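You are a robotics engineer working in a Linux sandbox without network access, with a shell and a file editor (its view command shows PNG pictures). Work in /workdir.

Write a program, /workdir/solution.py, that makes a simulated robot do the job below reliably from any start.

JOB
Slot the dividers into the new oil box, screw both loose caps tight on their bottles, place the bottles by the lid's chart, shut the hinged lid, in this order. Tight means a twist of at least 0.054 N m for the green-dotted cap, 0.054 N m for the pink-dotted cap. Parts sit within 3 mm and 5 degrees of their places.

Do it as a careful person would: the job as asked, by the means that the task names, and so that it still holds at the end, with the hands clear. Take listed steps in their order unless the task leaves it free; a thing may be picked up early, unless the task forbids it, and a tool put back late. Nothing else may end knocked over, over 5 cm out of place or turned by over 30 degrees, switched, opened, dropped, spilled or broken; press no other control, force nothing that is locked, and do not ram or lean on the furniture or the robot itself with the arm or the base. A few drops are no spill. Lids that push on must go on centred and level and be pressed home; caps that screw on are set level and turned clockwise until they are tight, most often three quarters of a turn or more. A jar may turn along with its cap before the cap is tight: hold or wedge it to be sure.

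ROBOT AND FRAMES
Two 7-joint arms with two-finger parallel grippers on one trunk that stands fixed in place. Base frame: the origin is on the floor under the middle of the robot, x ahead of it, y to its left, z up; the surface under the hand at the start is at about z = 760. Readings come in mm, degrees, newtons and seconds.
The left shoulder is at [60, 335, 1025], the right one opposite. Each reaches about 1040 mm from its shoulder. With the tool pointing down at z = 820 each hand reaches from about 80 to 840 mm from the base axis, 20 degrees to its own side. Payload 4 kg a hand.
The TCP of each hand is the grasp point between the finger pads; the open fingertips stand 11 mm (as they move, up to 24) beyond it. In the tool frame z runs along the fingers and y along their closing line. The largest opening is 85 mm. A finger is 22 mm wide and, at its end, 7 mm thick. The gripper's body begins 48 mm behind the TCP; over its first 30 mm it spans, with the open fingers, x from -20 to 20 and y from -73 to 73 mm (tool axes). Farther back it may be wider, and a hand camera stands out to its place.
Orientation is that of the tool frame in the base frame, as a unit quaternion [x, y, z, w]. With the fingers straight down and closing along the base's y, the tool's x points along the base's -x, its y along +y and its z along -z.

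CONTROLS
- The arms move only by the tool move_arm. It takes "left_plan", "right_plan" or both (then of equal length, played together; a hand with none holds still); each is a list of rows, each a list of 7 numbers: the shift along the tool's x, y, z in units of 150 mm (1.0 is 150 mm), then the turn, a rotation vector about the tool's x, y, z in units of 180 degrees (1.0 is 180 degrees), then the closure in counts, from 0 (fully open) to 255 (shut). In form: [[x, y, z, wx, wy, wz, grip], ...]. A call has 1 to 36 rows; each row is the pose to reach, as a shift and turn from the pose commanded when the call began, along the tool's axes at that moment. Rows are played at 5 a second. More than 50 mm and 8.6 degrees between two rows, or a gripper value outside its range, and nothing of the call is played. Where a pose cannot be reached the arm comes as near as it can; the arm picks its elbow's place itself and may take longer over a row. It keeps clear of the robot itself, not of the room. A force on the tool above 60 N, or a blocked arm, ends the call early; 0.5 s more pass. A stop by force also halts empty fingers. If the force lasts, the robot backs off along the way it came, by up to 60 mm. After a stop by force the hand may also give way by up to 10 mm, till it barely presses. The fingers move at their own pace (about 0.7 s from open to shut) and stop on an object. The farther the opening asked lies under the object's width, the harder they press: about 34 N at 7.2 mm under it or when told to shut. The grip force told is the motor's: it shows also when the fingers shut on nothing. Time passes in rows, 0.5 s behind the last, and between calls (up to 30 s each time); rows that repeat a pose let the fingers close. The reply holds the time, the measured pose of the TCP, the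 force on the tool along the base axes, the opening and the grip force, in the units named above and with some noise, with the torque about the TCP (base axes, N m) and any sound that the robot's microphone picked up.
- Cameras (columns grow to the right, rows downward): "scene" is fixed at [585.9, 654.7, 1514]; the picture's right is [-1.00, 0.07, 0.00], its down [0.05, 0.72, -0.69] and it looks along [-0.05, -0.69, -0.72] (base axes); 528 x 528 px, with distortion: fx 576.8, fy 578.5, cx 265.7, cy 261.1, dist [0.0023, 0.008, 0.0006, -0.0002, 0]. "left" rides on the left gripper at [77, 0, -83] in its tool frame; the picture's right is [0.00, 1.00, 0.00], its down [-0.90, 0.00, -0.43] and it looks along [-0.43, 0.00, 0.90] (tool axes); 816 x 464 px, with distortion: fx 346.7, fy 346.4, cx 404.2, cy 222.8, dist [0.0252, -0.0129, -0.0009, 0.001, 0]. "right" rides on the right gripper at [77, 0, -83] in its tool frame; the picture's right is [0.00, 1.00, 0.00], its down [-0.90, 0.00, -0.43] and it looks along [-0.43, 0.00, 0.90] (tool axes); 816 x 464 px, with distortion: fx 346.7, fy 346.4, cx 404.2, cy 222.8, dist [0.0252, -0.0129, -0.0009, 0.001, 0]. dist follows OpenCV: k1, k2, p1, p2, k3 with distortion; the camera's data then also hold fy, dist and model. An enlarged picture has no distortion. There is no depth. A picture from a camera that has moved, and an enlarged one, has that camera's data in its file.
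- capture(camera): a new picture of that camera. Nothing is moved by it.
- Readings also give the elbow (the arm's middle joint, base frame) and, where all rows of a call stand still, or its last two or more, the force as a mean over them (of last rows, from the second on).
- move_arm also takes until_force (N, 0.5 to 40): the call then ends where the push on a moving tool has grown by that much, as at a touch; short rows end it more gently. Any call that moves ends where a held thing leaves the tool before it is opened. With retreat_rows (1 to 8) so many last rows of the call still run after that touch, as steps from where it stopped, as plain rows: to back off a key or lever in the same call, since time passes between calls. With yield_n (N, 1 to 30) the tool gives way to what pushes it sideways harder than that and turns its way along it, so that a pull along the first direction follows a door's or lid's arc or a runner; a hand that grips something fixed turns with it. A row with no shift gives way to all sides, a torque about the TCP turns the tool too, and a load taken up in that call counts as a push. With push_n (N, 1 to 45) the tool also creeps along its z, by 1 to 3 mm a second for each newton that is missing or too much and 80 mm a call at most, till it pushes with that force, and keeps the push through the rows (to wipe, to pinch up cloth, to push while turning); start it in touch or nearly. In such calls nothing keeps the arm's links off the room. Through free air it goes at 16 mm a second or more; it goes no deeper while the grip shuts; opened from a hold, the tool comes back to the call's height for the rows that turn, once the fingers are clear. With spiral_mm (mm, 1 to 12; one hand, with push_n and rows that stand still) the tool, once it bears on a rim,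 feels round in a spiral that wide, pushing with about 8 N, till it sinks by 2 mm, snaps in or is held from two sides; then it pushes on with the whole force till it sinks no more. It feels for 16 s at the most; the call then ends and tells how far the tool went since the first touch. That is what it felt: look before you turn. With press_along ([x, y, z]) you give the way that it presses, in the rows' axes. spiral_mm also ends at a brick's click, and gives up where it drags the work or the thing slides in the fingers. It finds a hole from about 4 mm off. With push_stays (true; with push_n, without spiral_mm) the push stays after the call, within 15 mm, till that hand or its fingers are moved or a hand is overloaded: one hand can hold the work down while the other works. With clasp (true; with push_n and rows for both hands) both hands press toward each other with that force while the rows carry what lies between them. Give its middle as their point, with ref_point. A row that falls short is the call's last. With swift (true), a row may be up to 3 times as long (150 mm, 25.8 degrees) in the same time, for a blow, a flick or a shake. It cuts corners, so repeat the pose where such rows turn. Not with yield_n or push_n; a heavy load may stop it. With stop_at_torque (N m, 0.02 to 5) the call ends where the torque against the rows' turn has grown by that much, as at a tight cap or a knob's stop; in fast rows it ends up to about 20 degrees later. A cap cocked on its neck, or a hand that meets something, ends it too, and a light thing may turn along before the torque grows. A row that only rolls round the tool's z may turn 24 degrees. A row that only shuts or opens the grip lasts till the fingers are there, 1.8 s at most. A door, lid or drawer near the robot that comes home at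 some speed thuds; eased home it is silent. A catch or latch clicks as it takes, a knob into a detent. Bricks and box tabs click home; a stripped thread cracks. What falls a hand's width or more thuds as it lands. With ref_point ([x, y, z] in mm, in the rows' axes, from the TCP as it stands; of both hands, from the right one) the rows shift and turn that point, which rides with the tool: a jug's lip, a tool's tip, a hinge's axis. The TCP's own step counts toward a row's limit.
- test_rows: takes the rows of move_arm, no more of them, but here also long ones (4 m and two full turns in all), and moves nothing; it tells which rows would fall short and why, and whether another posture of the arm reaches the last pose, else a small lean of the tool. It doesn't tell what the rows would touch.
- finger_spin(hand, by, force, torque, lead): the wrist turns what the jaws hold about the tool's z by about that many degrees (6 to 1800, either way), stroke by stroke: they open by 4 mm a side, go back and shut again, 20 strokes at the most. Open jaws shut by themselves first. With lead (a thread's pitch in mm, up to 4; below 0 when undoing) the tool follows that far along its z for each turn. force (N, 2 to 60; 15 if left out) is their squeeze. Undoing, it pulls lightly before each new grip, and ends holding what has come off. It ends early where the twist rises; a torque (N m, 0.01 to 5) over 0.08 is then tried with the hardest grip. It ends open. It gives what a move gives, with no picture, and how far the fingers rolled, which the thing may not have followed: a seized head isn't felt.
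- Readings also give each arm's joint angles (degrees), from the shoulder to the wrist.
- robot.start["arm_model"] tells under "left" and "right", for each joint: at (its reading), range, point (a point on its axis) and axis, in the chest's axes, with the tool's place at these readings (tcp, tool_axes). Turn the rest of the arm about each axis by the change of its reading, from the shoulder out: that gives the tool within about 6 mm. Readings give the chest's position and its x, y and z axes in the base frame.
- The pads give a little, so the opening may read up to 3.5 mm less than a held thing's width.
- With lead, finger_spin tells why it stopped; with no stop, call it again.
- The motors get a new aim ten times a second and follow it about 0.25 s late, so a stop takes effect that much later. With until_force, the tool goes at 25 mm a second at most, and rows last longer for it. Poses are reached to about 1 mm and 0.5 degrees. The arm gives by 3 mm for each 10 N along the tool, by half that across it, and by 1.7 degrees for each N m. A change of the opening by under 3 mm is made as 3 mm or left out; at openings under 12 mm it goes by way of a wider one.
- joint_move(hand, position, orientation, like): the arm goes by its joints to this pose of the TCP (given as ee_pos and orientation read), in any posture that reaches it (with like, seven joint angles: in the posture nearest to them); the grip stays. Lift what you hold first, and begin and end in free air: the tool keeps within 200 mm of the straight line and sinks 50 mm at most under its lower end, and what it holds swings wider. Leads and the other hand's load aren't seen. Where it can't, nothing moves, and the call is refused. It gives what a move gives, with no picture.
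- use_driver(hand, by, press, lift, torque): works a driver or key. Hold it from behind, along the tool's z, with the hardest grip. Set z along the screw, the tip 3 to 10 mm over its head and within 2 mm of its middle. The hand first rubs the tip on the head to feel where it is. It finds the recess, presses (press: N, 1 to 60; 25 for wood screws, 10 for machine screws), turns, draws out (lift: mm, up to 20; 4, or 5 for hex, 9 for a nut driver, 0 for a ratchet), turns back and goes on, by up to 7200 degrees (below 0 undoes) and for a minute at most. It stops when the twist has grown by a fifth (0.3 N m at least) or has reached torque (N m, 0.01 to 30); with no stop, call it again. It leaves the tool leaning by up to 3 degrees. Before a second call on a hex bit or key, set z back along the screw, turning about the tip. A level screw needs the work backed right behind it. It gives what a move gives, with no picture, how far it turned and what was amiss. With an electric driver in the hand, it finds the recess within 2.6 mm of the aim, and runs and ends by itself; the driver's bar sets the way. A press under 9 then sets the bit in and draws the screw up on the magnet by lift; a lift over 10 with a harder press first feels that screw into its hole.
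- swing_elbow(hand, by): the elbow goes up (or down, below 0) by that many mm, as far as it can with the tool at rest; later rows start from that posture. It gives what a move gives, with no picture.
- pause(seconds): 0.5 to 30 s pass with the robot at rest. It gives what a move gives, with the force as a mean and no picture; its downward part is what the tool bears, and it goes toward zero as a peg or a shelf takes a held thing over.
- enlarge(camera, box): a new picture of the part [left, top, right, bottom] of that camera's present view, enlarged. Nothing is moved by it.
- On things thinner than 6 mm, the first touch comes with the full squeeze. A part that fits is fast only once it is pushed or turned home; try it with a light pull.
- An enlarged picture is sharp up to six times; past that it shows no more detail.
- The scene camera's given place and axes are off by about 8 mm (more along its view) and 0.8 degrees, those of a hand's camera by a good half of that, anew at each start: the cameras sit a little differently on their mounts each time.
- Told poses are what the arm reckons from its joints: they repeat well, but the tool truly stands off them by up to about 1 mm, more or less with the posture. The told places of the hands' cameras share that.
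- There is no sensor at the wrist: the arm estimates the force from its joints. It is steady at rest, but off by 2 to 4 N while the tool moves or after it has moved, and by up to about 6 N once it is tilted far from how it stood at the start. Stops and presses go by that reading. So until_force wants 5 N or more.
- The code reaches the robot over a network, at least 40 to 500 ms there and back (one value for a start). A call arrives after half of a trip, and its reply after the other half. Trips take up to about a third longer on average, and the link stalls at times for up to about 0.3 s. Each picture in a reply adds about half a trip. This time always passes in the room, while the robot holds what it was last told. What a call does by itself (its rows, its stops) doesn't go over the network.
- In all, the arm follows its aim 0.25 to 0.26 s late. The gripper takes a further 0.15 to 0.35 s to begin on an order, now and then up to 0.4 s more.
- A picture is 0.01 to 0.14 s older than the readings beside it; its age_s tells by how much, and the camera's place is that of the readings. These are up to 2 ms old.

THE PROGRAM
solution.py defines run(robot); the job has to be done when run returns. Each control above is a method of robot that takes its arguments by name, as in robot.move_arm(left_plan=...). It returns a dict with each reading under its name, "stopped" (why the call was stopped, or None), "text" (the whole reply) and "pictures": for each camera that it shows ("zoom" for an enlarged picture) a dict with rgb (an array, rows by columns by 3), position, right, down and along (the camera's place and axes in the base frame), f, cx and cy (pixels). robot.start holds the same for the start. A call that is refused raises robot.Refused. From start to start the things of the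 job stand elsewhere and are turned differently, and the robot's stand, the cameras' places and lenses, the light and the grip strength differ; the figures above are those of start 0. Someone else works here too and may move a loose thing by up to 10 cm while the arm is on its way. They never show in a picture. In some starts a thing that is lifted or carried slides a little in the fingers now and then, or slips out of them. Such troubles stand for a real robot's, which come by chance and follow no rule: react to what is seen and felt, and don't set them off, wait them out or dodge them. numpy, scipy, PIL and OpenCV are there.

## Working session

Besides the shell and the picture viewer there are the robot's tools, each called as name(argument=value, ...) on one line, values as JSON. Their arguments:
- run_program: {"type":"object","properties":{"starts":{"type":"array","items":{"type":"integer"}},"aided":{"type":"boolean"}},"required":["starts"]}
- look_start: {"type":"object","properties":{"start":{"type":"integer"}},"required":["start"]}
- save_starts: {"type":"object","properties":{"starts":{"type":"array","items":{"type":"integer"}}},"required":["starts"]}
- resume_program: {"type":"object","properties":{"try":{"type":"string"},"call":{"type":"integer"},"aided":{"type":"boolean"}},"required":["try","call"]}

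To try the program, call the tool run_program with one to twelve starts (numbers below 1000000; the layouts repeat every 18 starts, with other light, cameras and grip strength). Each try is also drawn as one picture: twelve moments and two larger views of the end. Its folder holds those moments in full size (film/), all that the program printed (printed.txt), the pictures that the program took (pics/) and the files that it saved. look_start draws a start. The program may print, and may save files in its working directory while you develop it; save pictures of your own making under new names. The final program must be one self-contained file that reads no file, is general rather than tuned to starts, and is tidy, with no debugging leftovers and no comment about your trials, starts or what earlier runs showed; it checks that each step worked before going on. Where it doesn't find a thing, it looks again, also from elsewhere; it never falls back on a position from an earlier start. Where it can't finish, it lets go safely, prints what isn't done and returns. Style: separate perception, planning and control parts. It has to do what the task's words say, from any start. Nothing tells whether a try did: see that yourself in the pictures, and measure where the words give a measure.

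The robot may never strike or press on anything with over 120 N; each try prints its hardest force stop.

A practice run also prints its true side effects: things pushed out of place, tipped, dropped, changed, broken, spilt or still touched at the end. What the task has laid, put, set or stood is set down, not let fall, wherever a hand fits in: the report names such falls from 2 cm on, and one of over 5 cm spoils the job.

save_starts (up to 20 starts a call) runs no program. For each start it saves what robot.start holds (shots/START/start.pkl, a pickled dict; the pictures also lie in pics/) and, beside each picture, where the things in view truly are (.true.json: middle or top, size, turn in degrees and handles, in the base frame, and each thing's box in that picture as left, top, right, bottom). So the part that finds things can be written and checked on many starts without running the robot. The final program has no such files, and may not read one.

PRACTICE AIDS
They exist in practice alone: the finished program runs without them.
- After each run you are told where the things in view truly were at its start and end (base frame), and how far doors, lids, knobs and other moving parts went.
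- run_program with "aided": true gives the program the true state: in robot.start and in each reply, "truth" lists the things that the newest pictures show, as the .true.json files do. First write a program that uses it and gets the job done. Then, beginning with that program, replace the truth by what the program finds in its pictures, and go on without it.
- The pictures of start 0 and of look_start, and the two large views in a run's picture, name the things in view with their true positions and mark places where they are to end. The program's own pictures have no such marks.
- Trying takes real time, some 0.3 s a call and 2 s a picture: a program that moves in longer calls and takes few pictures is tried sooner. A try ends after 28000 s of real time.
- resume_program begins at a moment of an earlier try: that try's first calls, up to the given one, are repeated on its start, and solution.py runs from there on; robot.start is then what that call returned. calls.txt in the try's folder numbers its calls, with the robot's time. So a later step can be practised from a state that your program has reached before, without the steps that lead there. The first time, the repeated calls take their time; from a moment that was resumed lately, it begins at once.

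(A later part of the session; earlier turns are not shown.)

View /workdir/tmp/sc0.png

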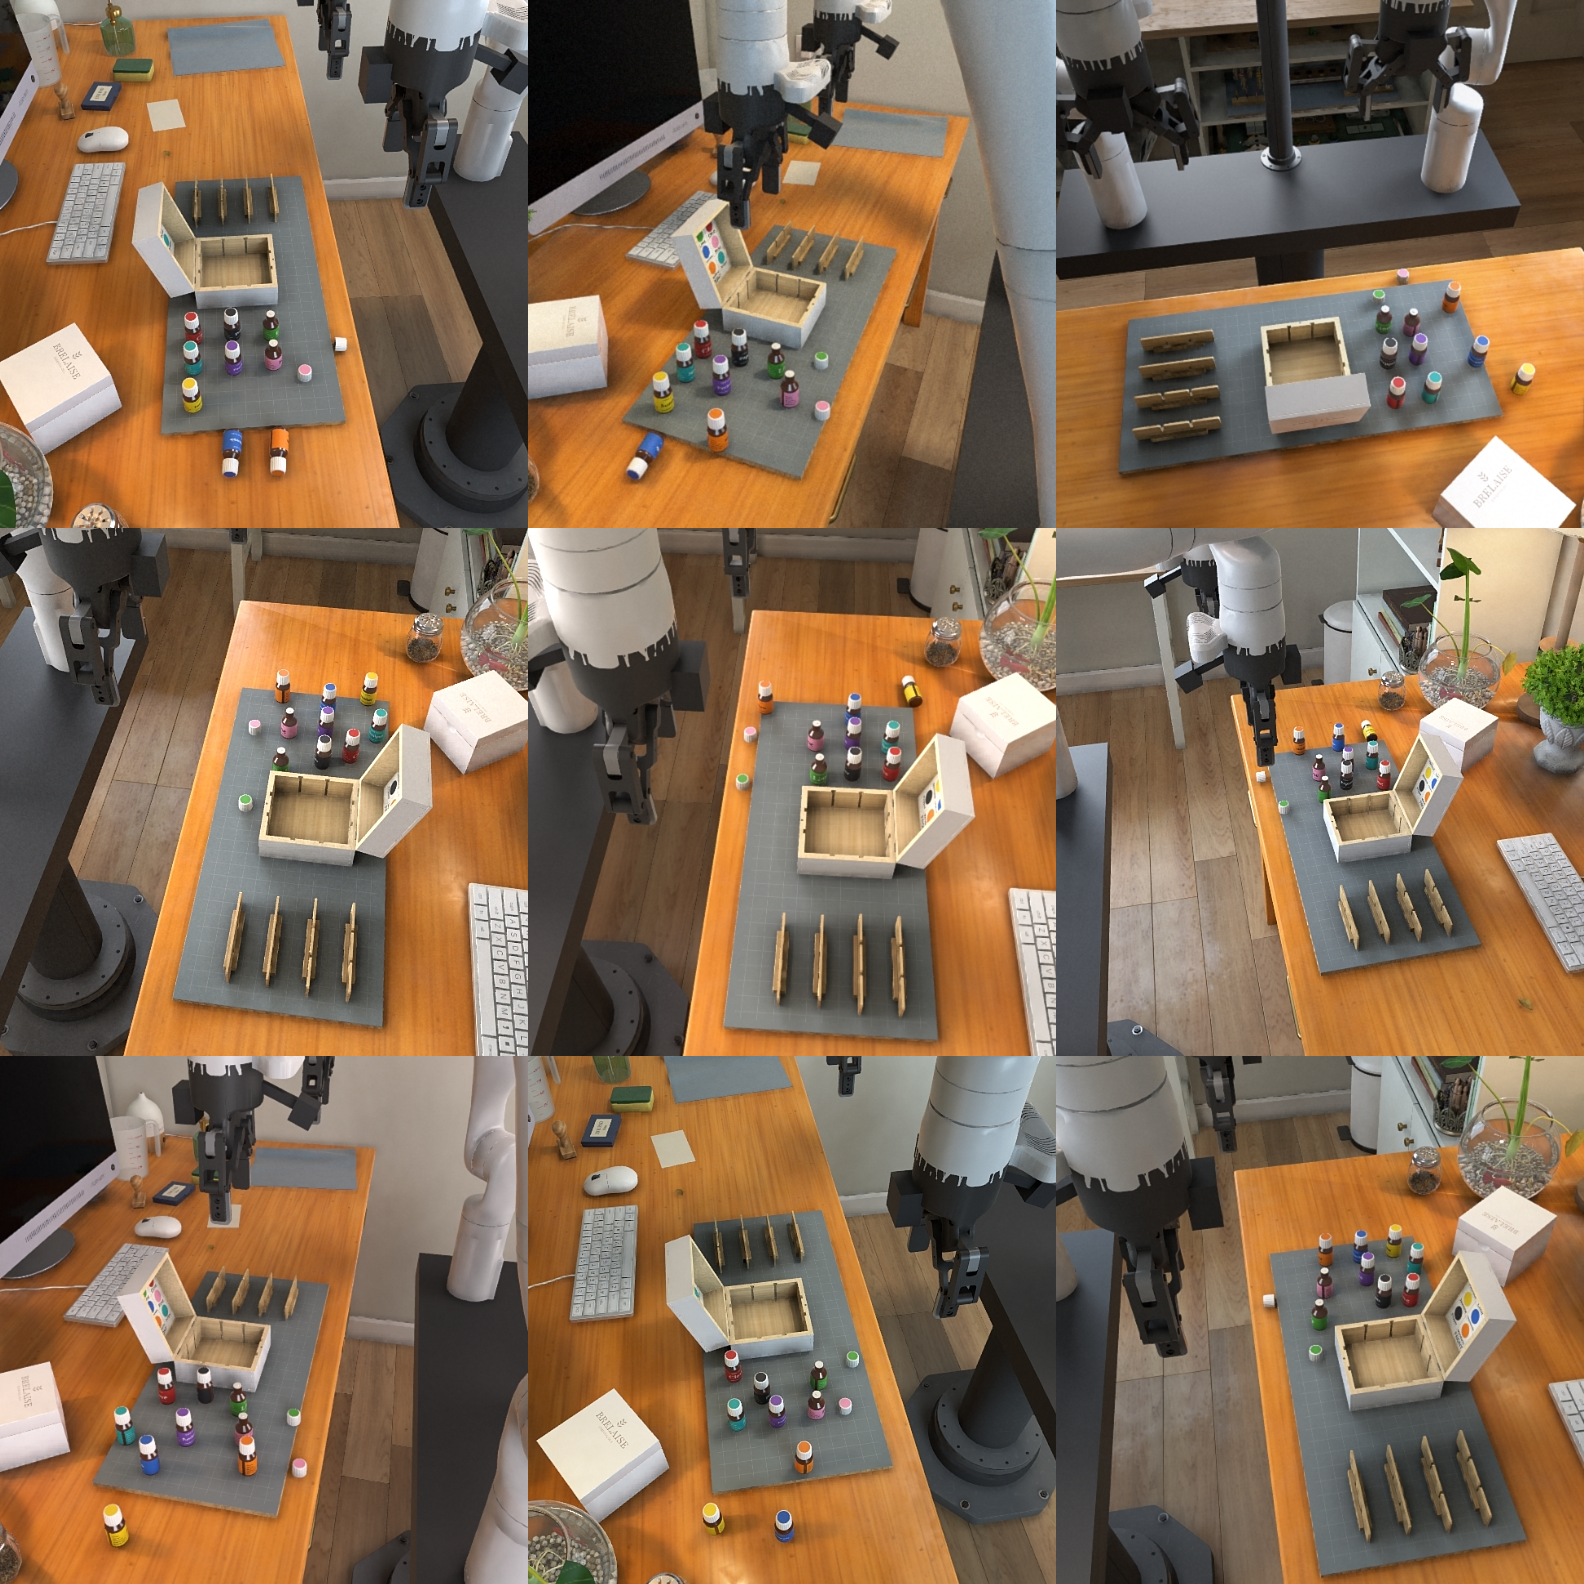

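View /workdir/tmp/sc1.png

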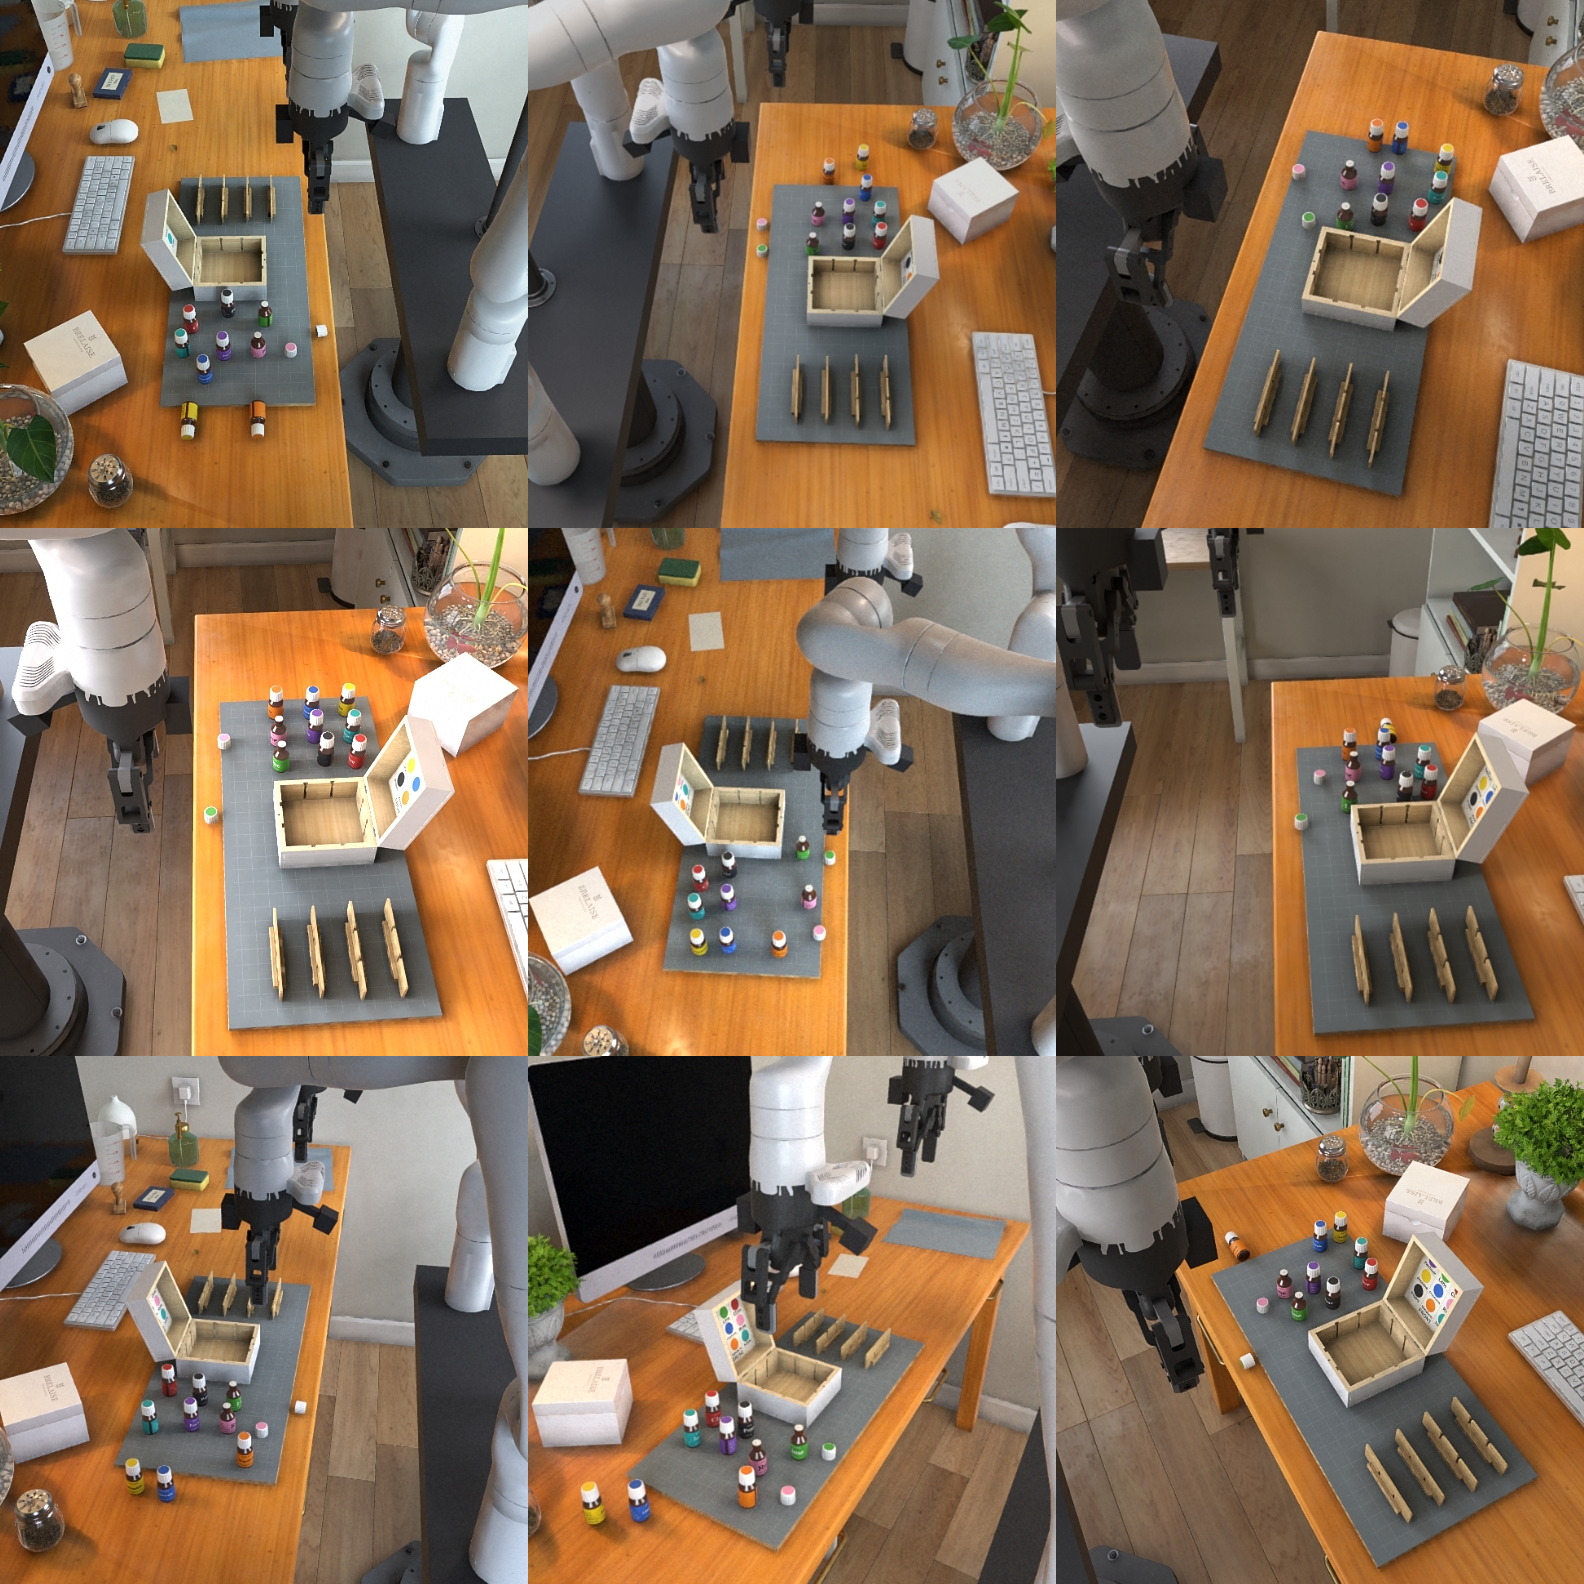

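```bash
cd /workdir; mkdir -p dev; cat > dev/base0.py <<'EOF'
import numpy as np, pickle
from scipy.spatial.transform import Rotation as Rot
DOWN=np.diag([-1.,1,-1])
def Rz(d): return Rot.from_euler('z',d,degrees=True).as_matrix()
def Ry(d): return Rot.from_euler('y',d,degrees=True).as_matrix()
def Rx(d): return Rot.from_euler('x',d,degrees=True).as_matrix()
class Arm:
    def __init__(s,robot,h):
        s.robot,s.h=robot,h; s.g=0; s.sync(robot.start)
    def sync(s,r):
        s.r=r; s.p=np.array(r[s.h+'_ee_pos'],float); s.R=Rot.from_quat(r[s.h+'_orientation']).as_matrix()
    def go(s,p,R=None,g=None,step=40,hold=0,**kw):
        p=np.array(p,float); R=s.R if R is None else R; g=s.g if g is None else g
        d=s.R.T@(p-s.p); w=Rot.from_matrix(s.R.T@R).as_rotvec(degrees=True)
        n=int(max(1,np.ceil(np.linalg.norm(d)/step),np.ceil(np.linalg.norm(w)/8)))
        rows=[[*(d*k/n/150),*(w*k/n/180),g] for k in range(1,n+1)]
        rows+=[rows[-1]]*hold
        r=s.robot.move_arm(**{s.h+'_plan':[[float(x) for x in q] for q in rows]},**kw)
        s.g=g; s.r=r
        if r['stopped']: s.sync(r)
        else: s.p,s.R=p,R
        print(s.h,'go',p.round(1),'->',r[s.h+'_ee_pos'],r[s.h+'_orientation'],'F',r[s.h+'_force'],'T',r[s.h+'_wrist_torque'],'w',r[s.h+'_gripper_width'],r[s.h+'_finger_force'],'t',r['time_s'],r['stopped'],list(r.get('pictures',{})))
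        return r
EOF
cat dev/base0.py > solution.py; cat >> solution.py <<'EOF'
def run(robot):
    L,Rr=Arm(robot,'left'),Arm(robot,'right')
    print(robot.start.keys())
    L.go([414,330,1160])
    r=Rr.go([520,-215,900],DOWN)
    print(r['text']); print(r.keys())
    robot.capture(camera='right')
    robot.enlarge(camera='right',box=[250,50,560,300])
    Rr.go([540,-20,1000],DOWN)
    robot.capture(camera='right')
    Rr.go([560,-20,930],DOWN)
    robot.capture(camera='right')
    Rr.go([560,-20,930],Ry(20)@DOWN)
    robot.capture(camera='right')
    robot.enlarge(camera='right',box=[250,50,560,300])
    Rr.go([560,-20,930],Ry(-25)@DOWN)
    robot.capture(camera='right')
    Rr.go([430,-260,1050],DOWN)
    L.go([520,180,930],DOWN)
    robot.capture(camera='left')
    robot.enlarge(camera='left',box=[250,50,560,300])
    L.go([540,290,880],DOWN)
    robot.capture(camera='left')
    L.go([460,150,880],DOWN)
    robot.capture(camera='left')
    r=robot.enlarge(camera='left',box=[300,50,560,300])
    print(r['text'],{k:v for k,v in r['pictures']['zoom'].items() if k!='rgb'})
    robot.enlarge(camera='scene',box=[180,160,300,240])
    robot.enlarge(camera='scene',box=[180,220,300,320])
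    robot.enlarge(camera='scene',box=[240,300,360,390])
EOF
```

```text
(no output)
```

run_program(starts=[0], aided=true)

```text
start 0: the program ran to its end; ended at 26 s after 25 calls; force stops 0; side effects: none; picture: runs/002_start0/film.png
truly, at the start (base frame, mm): long divider middle [660.0, -215.0, 785.0], turned -90.0 degrees; short divider middle [560.0, -215.0, 785.0], turned -90.0 degrees; long divider middle [610.0, -215.0, 785.0], turned -90.0 degrees; short divider middle [510.0, -215.0, 785.0], turned -90.0 degrees; patchouli oil bottle middle [600.0, 163.0, 799.0], turned -115.0 degrees; lime oil bottle middle [540.0, 105.0, 797.0], turned -78.0 degrees; clove oil bottle middle [660.0, 105.0, 799.0], turned -91.0 degrees; jasmine oil bottle middle [660.0, 221.0, 799.0], turned -104.0 degrees; chamomile oil bottle middle [608.0, 297.0, 773.0], turned -6.0 degrees; rose oil bottle middle [540.0, 159.0, 797.0], turned -80.0 degrees; pepper oil bottle middle [600.0, 101.0, 799.0], turned -93.0 degrees; mandarin oil bottle middle [544.0, 299.0, 772.0], turned 173.0 degrees; juniper oil bottle middle [660.0, 159.0, 799.0], turned -69.0 degrees; green-dotted cap middle [432.0, 130.0, 770.0], turned -97.0 degrees; pink-dotted cap middle [495.0, 183.0, 778.0], turned -113.0 degrees; hinged lid middle [703.0, -20.0, 868.0], turned to 108.0 degrees (shut 0.0, open 108.0)
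truly, at the end (base frame, mm): long divider middle [660.0, -215.0, 785.0], turned -90.0 degrees; short divider middle [560.0, -215.0, 785.0], turned -90.0 degrees; long divider middle [610.0, -215.0, 785.0], turned -90.0 degrees; short divider middle [510.0, -215.0, 785.0], turned -90.0 degrees; patchouli oil bottle middle [600.0, 163.0, 799.0], turned -115.0 degrees; lime oil bottle middle [540.0, 105.0, 797.0], turned -78.0 degrees; clove oil bottle middle [660.0, 105.0, 799.0], turned -91.0 degrees; jasmine oil bottle middle [660.0, 221.0, 799.0], turned -104.0 degrees; chamomile oil bottle middle [608.0, 297.0, 773.0], turned -6.0 degrees; rose oil bottle middle [540.0, 159.0, 797.0], turned -80.0 degrees; pepper oil bottle middle [600.0, 101.0, 799.0], turned -93.0 degrees; mandarin oil bottle middle [544.0, 299.0, 772.0], turned 173.0 degrees; juniper oil bottle middle [660.0, 159.0, 799.0], turned -69.0 degrees; green-dotted cap middle [432.0, 130.0, 770.0], turned -97.0 degrees; pink-dotted cap middle [495.0, 183.0, 778.0], turned -113.0 degrees; hinged lid middle [703.0, -20.0, 868.0], turned to 108.0 degrees (shut 0.0, open 108.0)
truly, parts that move: hinged lid turns from 0 (shut) to 108 (open) degrees: 108 at the start, 108 to 108 on the way, 108 at the end
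07, 0.13, 0.12]
left_gripper_width: 85.1
left_finger_force: 0.0
left_joint angles: [-30.0, 7.7, -35.3, 78.8, 4.5, 94.9, 175.3]
left_elbow: [101.8, 361.9, 1442.0]
right_ee_pos: [519.9, -215.4, 899.3]
right_orientation: [0.001, 1.0, 0.001, -0.001]
right_force: [1.7, -0.6, 0.4]
right_wrist_torque: [-0.07, 0.43, 0.11]
right_gripper_width: 85.1
right_finger_force: 0.0
right_joint angles: [-9.4, 36.2, -37.1, 92.7, 24.3, 59.4, 145.1]
right_elbow: [301.0, -377.2, 1367.0]
right joints allow a turn about the tool's z of: [360.0, -60.0]
chest position: [-0.1, 0.0, 1024.8]
chest axes: [[1.0, 0.0, 0.0], [0.0, 1.0, 0.0], [0.0, 0.0, 1.0]]
dict_keys(['stopped', 'text', 'time_s', 'left_ee_pos', 'left_orientation', 'left_force', 'left_wrist_torque', 'left_gripper_width', 'left_finger_force', 'left_joint angles', 'left_elbow', 'right_ee_pos', 'right_orientation', 'right_force', 'right_wrist_torque', 'right_gripper_width', 'right_finger_force', 'right_joint angles', 'right_elbow', "right joints allow a turn about the tool's z of", 'chest position', 'chest axes', 'truth', 'pictures'])
right go [ 540.  -20. 1000.] -> [539.5, -20.4, 999.7] [0.001, 1.0, -0.001, 0.0] F [3.5, -0.3, 0.4] T [-0.16, 0.63, -0.02] w 85.1 0.1 t 6.4 None []
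right go [560. -20. 930.] -> [559.5, -20.0, 930.2] [0.0, 1.0, 0.0, 0.0] F [1.2, 0.0, 0.8] T [0.05, 0.11, -0.12] w 85.1 0.2 t 7.9 None []
right go [560. -20. 930.] -> [559.6, -19.7, 929.8] [-0.003, 0.984, 0.0, -0.175] F [0.1, 0.4, 2.5] T [-0.16, 0.07, 0.13] w 85.1 0.1 t 9.7 None []
right go [560. -20. 930.] -> [559.5, -20.5, 929.2] [-0.001, 0.976, 0.002, 0.216] F [1.5, 0.7, -1.0] T [-0.36, 0.22, 0.05] w 85.1 0.0 t 12.4 None []
right go [ 430. -260. 1050.] -> [430.2, -260.2, 1050.0] [0.0, 1.0, 0.001, 0.002] F [0.9, 0.3, 1.4] T [-0.22, 0.27, 0.01] w 85.1 0.0 t 15.2 None []
left go [520. 180. 930.] -> [519.4, 181.0, 931.1] [0.0, 1.0, 0.0, 0.0] F [1.1, -1.1, -1.7] T [0.02, 0.13, 0.24] w 85.1 0.0 t 18.3 None []
left go [540. 290. 880.] -> [539.5, 289.6, 880.3] [0.0, 1.0, 0.001, 0.0] F [-0.8, -0.7, -0.7] T [0.02, 0.0, 0.08] w 85.1 0.1 t 21.3 None []
left go [460. 150. 880.] -> [460.1, 151.0, 879.5] [0.0, 1.0, 0.001, 0.0] F [0.8, 0.1, -1.7] T [-0.08, 0.05, 0.09] w 85.1 0.1 t 24.1 None []
1.84 times; it has an f, cx and cy of its own {'position': array([382.8, 152.5, 963.7]), 'right': array([1.0e-04, 1.0e+00, 2.1e-03]), 'down': array([ 0.9031, -0.0011,  0.4294]), 'along': array([ 0.4294,  0.0018, -0.9031]), 'f': 639.3, 'cx': 361.1, 'cy': 316.6, 'age_s': 0.027}
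```

```bash
cd /workdir; ls runs runs/002_start0 runs/002_start0/pics runs/002_start0/film; cat runs/002_start0/calls.txt | cut -c1-200; head -30 runs/002_start0/printed.txt
```

```text
runs:
002_start0

runs/002_start0:
calls.txt
film
film.png
pics
printed.txt
solution.py

runs/002_start0/film:
00_0s.png
01_0s.png
02_6s.png
03_6s.png
04_12s.png
05_12s.png
06_18s.png
07_18s.png
08_24s.png
09_24s.png
10_26s.png
11_26s.png

runs/002_start0/pics:
000_left.json
000_left.png
000_right.json
000_right.png
000_scene.json
000_scene.png
003_right.json
003_right.png
004_zoom.json
004_zoom.png
007_right.json
007_right.png
009_right.json
009_right.png
011_right.json
011_right.png
012_zoom.json
012_zoom.png
015_right.json
015_right.png
019_left.json
019_left.png
020_zoom.json
020_zoom.png
022_left.json
022_left.png
025_left.json
025_left.png
026_zoom.json
026_zoom.png
027_zoom.json
027_zoom.png
028_zoom.json
028_zoom.png
029_zoom.json
029_zoom.png
1 1.8 s move_arm
2 3.7 s move_arm
3 4.0 s capture
4 4.3 s enlarge
5 6.4 s move_arm
6 6.6 s capture
7 7.9 s move_arm
8 8.1 s capture
9 9.7 s move_arm
10 10.0 s capture
11 10.3 s enlarge
12 12.4 s move_arm
13 12.6 s capture
14 15.2 s move_arm
15 18.3 s move_arm
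16 18.5 s capture
17 18.9 s enlarge
18 21.3 s move_arm
19 21.5 s capture
20 24.1 s move_arm
21 24.3 s capture
22 24.7 s enlarge
23 25.1 s enlarge
24 25.4 s enlarge
25 25.8 s enlarge
dict_keys(['stopped', 'text', 'time_s', 'left_ee_pos', 'left_orientation', 'left_force', 'left_wrist_torque', 'left_gripper_width', 'left_finger_force', 'left_joint angles', 'left_elbow', 'right_ee_pos', 'right_orientation', 'right_force', 'right_wrist_torque', 'right_gripper_width', 'right_finger_force', 'right_joint angles', 'right_elbow', 'chest position', 'chest axes', 'truth', 'pictures', 'arm_model'])
left go [ 414.  330. 1160.] -> [414.1, 330.4, 1159.8] [0.0, 1.0, 0.0, 0.0] F [0.5, -1.6, -1.5] T [0.2, 0.05, 0.11] w 85.1 0.0 t 1.8 None []
right go [ 520. -215.  900.] -> [519.9, -215.4, 899.3] [0.001, 1.0, 0.001, -0.001] F [1.7, -0.6, 0.4] T [-0.07, 0.43, 0.11] w 85.1 0.0 t 3.7 None []
time_s: 3.7
left_ee_pos: [414.0, 330.0, 1159.9]
left_orientation: [0.0, 1.0, 0.0, 0.0]
left_force: [0.3, -0.8, -0.8]
left_wrist_torque: [0.07, 0.13, 0.12]
left_gripper_width: 85.1
left_finger_force: 0.0
left_joint angles: [-30.0, 7.7, -35.3, 78.8, 4.5, 94.9, 175.3]
left_elbow: [101.8, 361.9, 1442.0]
right_ee_pos: [519.9, -215.4, 899.3]
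right_orientation: [0.001, 1.0, 0.001, -0.001]
right_force: [1.7, -0.6, 0.4]
right_wrist_torque: [-0.07, 0.43, 0.11]
right_gripper_width: 85.1
right_finger_force: 0.0
right_joint angles: [-9.4, 36.2, -37.1, 92.7, 24.3, 59.4, 145.1]
right_elbow: [301.0, -377.2, 1367.0]
right joints allow a turn about the tool's z of: [360.0, -60.0]
chest position: [-0.1, 0.0, 1024.8]
chest axes: [[1.0, 0.0, 0.0], [0.0, 1.0, 0.0], [0.0, 0.0, 1.0]]
dict_keys(['stopped', 'text', 'time_s', 'left_ee_pos', 'left_orientation', 'left_force', 'left_wrist_torque', 'left_gripper_width', 'left_finger_force', 'left_joint angles', 'left_elbow', 'right_ee_pos', 'right_orientation', 'right_force', 'right_wrist_torque', 'right_gripper_width', 'right_finger_force', 'right_joint angles', 'right_elbow', "right joints allow a turn about the tool's z of", 'chest position', 'chest axes', 'truth', 'pictures'])
right go [ 540.  -20. 1000.] -> [539.5, -20.4, 999.7] [0.001, 1.0, -0.001, 0.0] F [3.5, -0.3, 0.4] T [-0.16, 0.63, -0.02] w 85.1 0.1 t 6.4 None []
right go [560. -20. 930.] -> [559.5, -20.0, 930.2] [0.0, 1.0, 0.0, 0.0] F [1.2, 0.0, 0.8] T [0.05, 0.11, -0.12] w 85.1 0.2 t 7.9 None []
right go [560. -20. 930.] -> [559.6, -19.7, 929.8] [-0.003, 0.984, 0.0, -0.175] F [0.1, 0.4, 2.5] T [-0.16, 0.07, 0.13] w 85.1 0.1 t 9.7 None []
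right go [560. -20. 930.] -> [559.5, -20.5, 929.2] [-0.001, 0.976, 0.002, 0.216] F [1.5, 0.7, -1.0] T [-0.36, 0.22, 0.05] w 85.1 0.0 t 12.4 None []
right go [ 430. -260. 1050.] -> [430.2, -260.2, 1050.0] [0.0, 1.0, 0.001, 0.002] F [0.9, 0.3, 1.4] T [-0.22, 0.27, 0.01] w 85.1 0.0 t 15.2 None []
left go [520. 180. 930.] -> [519.4, 181.0, 931.1] [0.0, 1.0, 0.0, 0.0] F [1.1, -1.1, -1.7] T [0.02, 0.13, 0.24] w 85.1 0.0 t 18.3 None []
```

View /workdir/runs/002_start0/film.png

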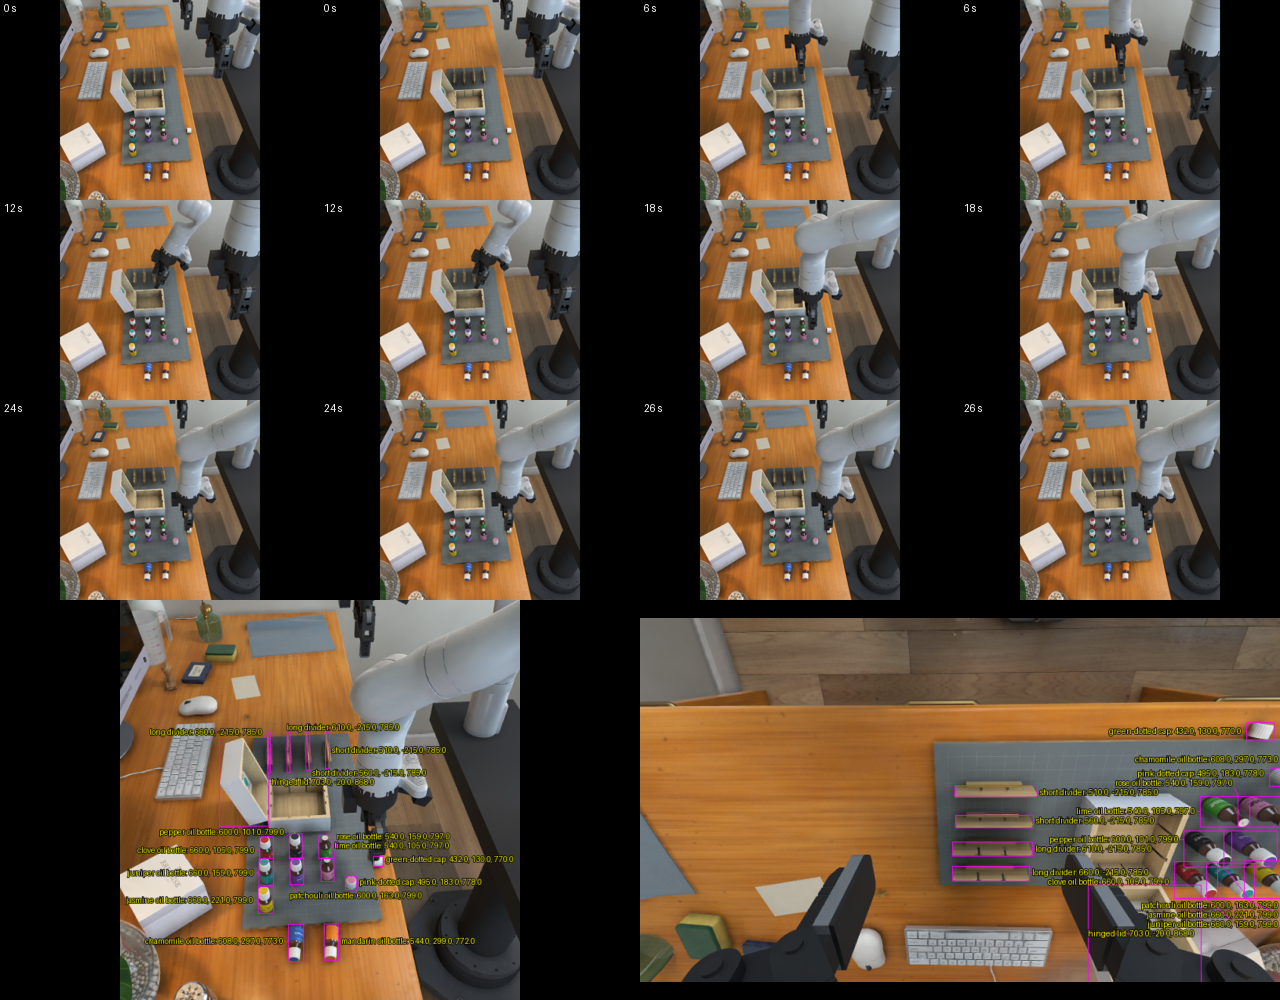

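View /workdir/runs/002_start0/pics/003_right.png

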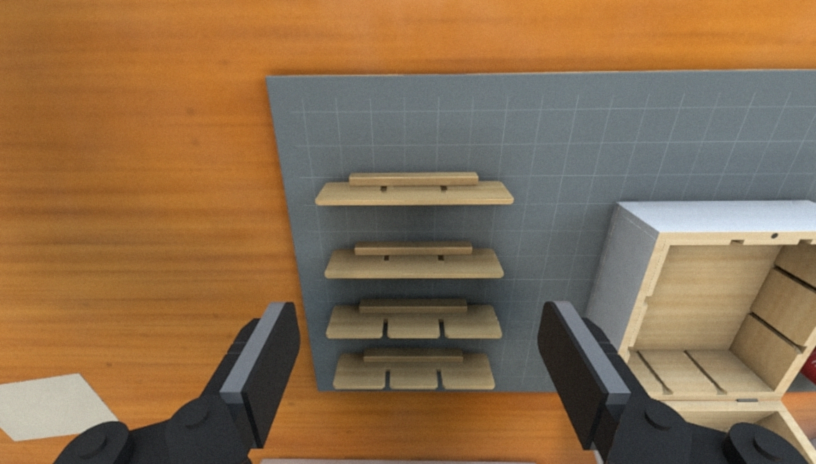

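View /workdir/runs/002_start0/pics/004_zoom.png

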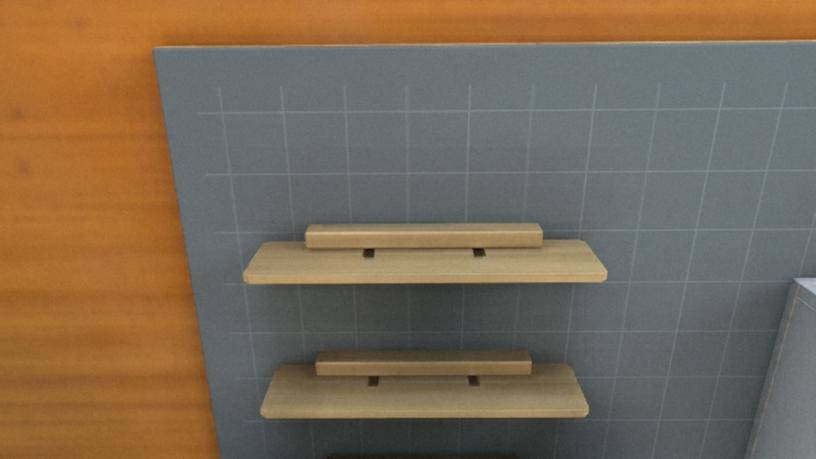

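View /workdir/runs/002_start0/pics/007_right.png

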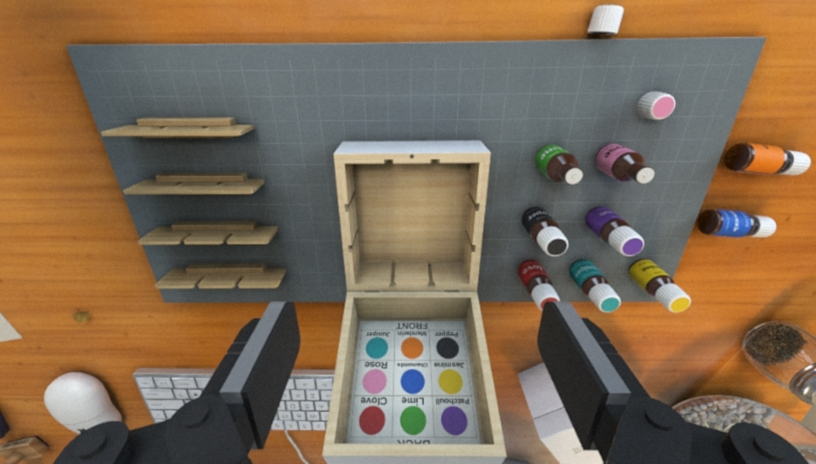

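View /workdir/runs/002_start0/pics/009_right.png

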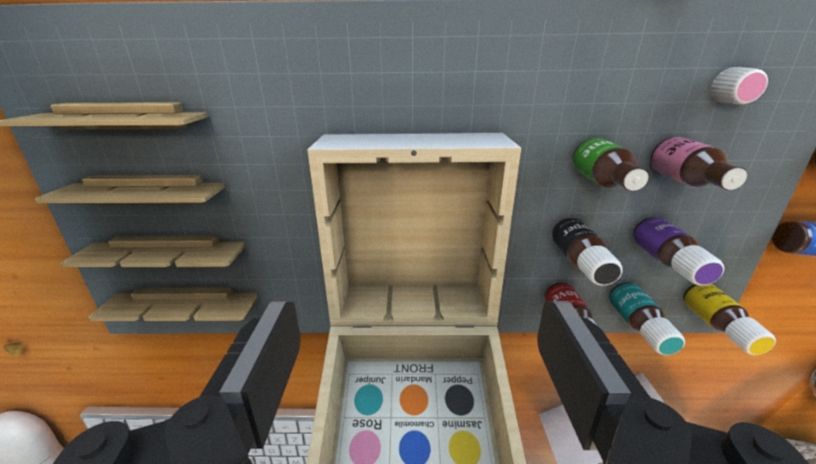

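View /workdir/runs/002_start0/pics/015_right.png

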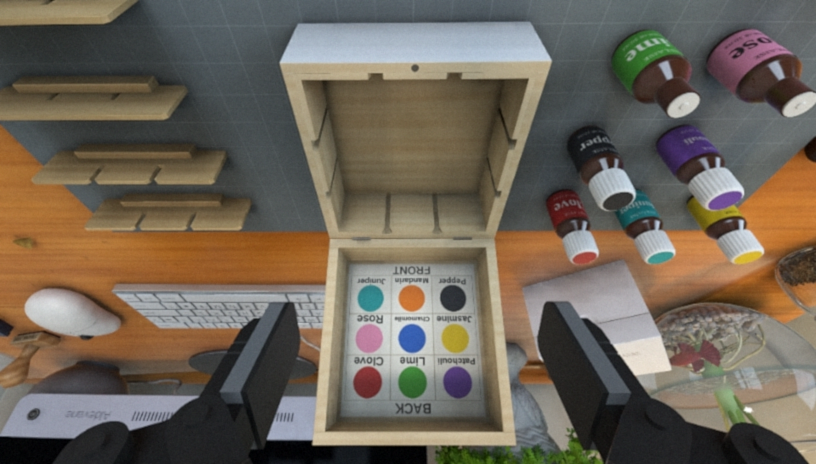

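View /workdir/runs/002_start0/pics/012_zoom.png

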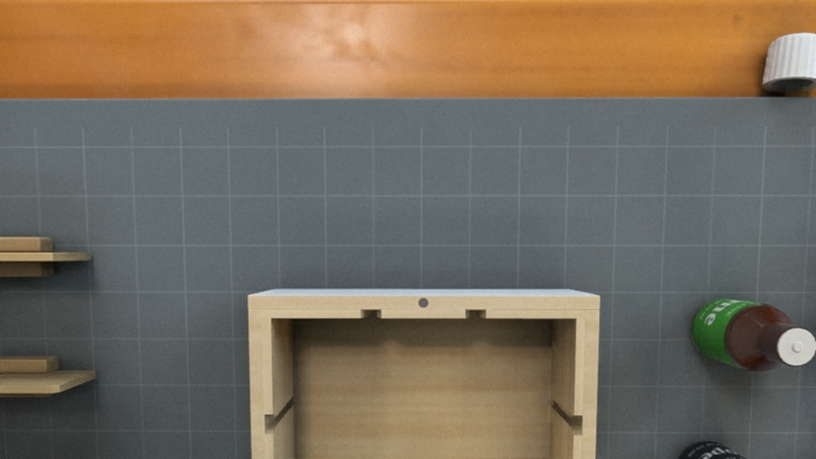

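View /workdir/runs/002_start0/pics/020_zoom.png

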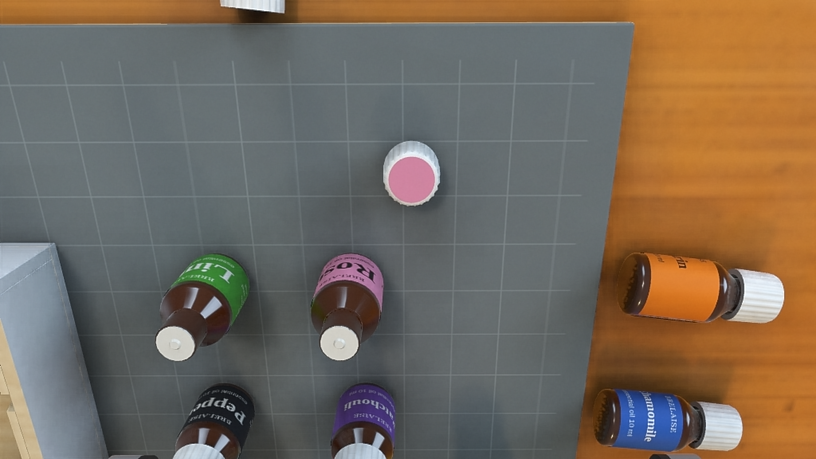

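View /workdir/runs/002_start0/pics/022_left.png

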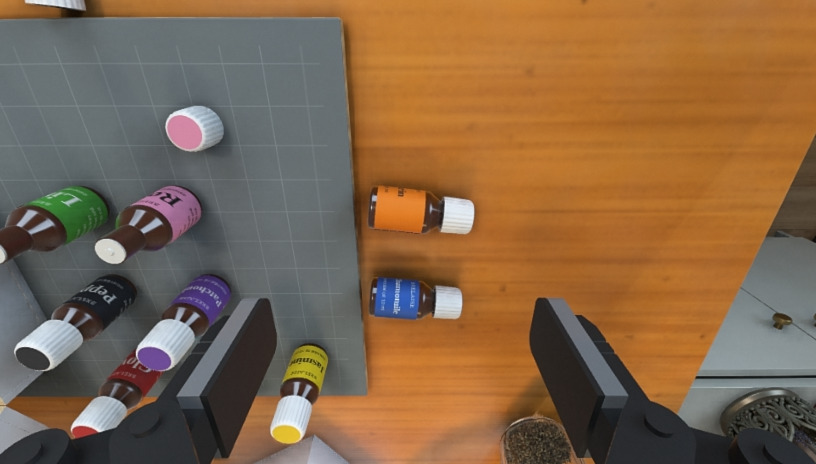

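View /workdir/runs/002_start0/pics/025_left.png

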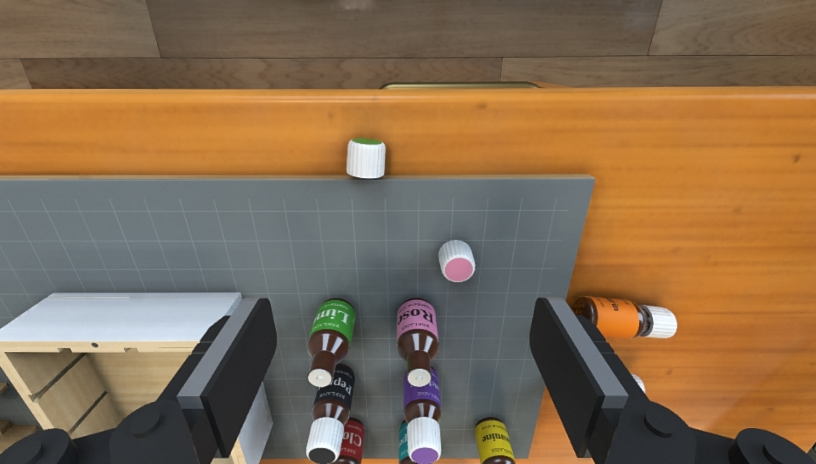

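View /workdir/runs/002_start0/pics/029_zoom.png

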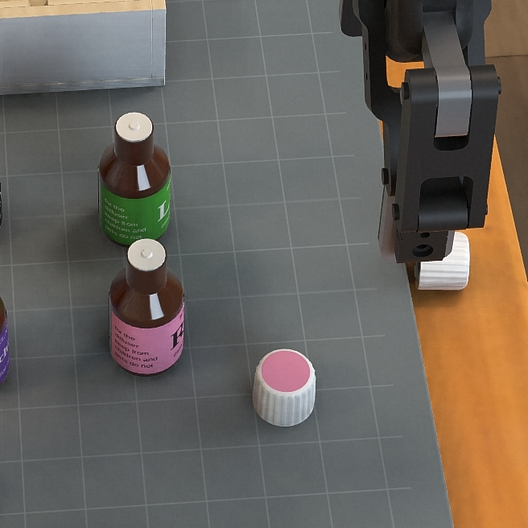

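```bash
cd /workdir; cat dev/base0.py > solution.py; cat >> solution.py <<'EOF'
def zoom_at(robot,cam,pic,P,half):
    d=np.array(P,float)-pic['position']
    u=pic['cx']+pic['f']*d@pic['right']/(d@pic['along']); v=pic['cy']+pic['f']*d@pic['down']/(d@pic['along'])
    h,w=pic['rgb'].shape[:2]; hv=half*h/w
    return robot.enlarge(camera=cam,box=[int(u-half),int(v-hv),int(u+half),int(v+hv)])
def run(robot):
    L,Rr=Arm(robot,'left'),Arm(robot,'right')
    log=[]
    def keep(tag,r):
        log.append((tag,r)); return r
    L.go([280,460,1100],Rz(30)@DOWN)
    sc=robot.start['pictures']['scene']
    al=np.array(sc['along']); 
    P=np.array([450,60,960.])
    al=P-sc['position']; al/=np.linalg.norm(al)
    x=np.array([-1.,0,0]); x-=al*(x@al); x/=np.linalg.norm(x); y=-al; z=np.cross(x,y)
    R0=np.c_[x,y,z]; print(R0)
    Rr.go(P,R0,hold=2)
    keep('g_side',zoom_at(robot,'scene',sc,P-z*90,110))
    Rr.go(P,R0@Rz(90),hold=2)
    keep('g_open',zoom_at(robot,'scene',sc,P-z*60,90))
    for g in (120,160,190,255):
        Rr.go(P,g=g,hold=4)
        keep('g_%d'%g,zoom_at(robot,'scene',sc,P-z*30,60))
        keep('f_%d'%g,robot.capture(camera='right'))
    Rr.go([480,-20,980],DOWN,g=0)
    C=np.array([593,-20,800.])
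    def view(tag,yaw,tilt,dist,zs=(),C=C):
        R=Rz(yaw)@Ry(tilt)@DOWN
        cam=C-R@np.array([-0.43,0,0.903])*dist
        Rr.go(cam-R@np.array([77,0,-83.]),R,hold=2)
        r=keep(tag,robot.capture(camera='right'))
        for k,(Q,half) in enumerate(zs):
            keep(tag+'_z%d'%k,zoom_at(robot,'right',r['pictures']['right'],Q,half))
    view('v0',0,0,260,[(C,170)],C=C+[-10,0,0])
    view('v1',0,20,230,[(C,180),([540,-20,813],80),([600,40,813],70),([648,-20,813],80)],C=C+[-10,0,0])
    view('v2',0,-20,260,[([650,-20,795],90),([715,-20,865],150)],C=C+[20,0,20])
    view('v3',40,0,280,[(C,170)])
    view('v4',-45,0,280,[(C,170)])
    view('v5',-90,0,280,[(C,170),([593,-80,795],80)])
    view('v6',-90,-20,280,[([593,-80,795],80),([700,-20,870],160)])
    view('v7',-135,10,320,[(C,150)])
    view('v8',-90,0,220,[([585,-215,790],190)],C=np.array([585,-200,790.]))
    view('v9',0,-25,200,[([510,-215,785],140),([640,-215,785],110)],C=np.array([560,-215,790.]))
    pickle.dump(log,open('log.pkl','wb'))
EOF
```

```text
(no output)
```

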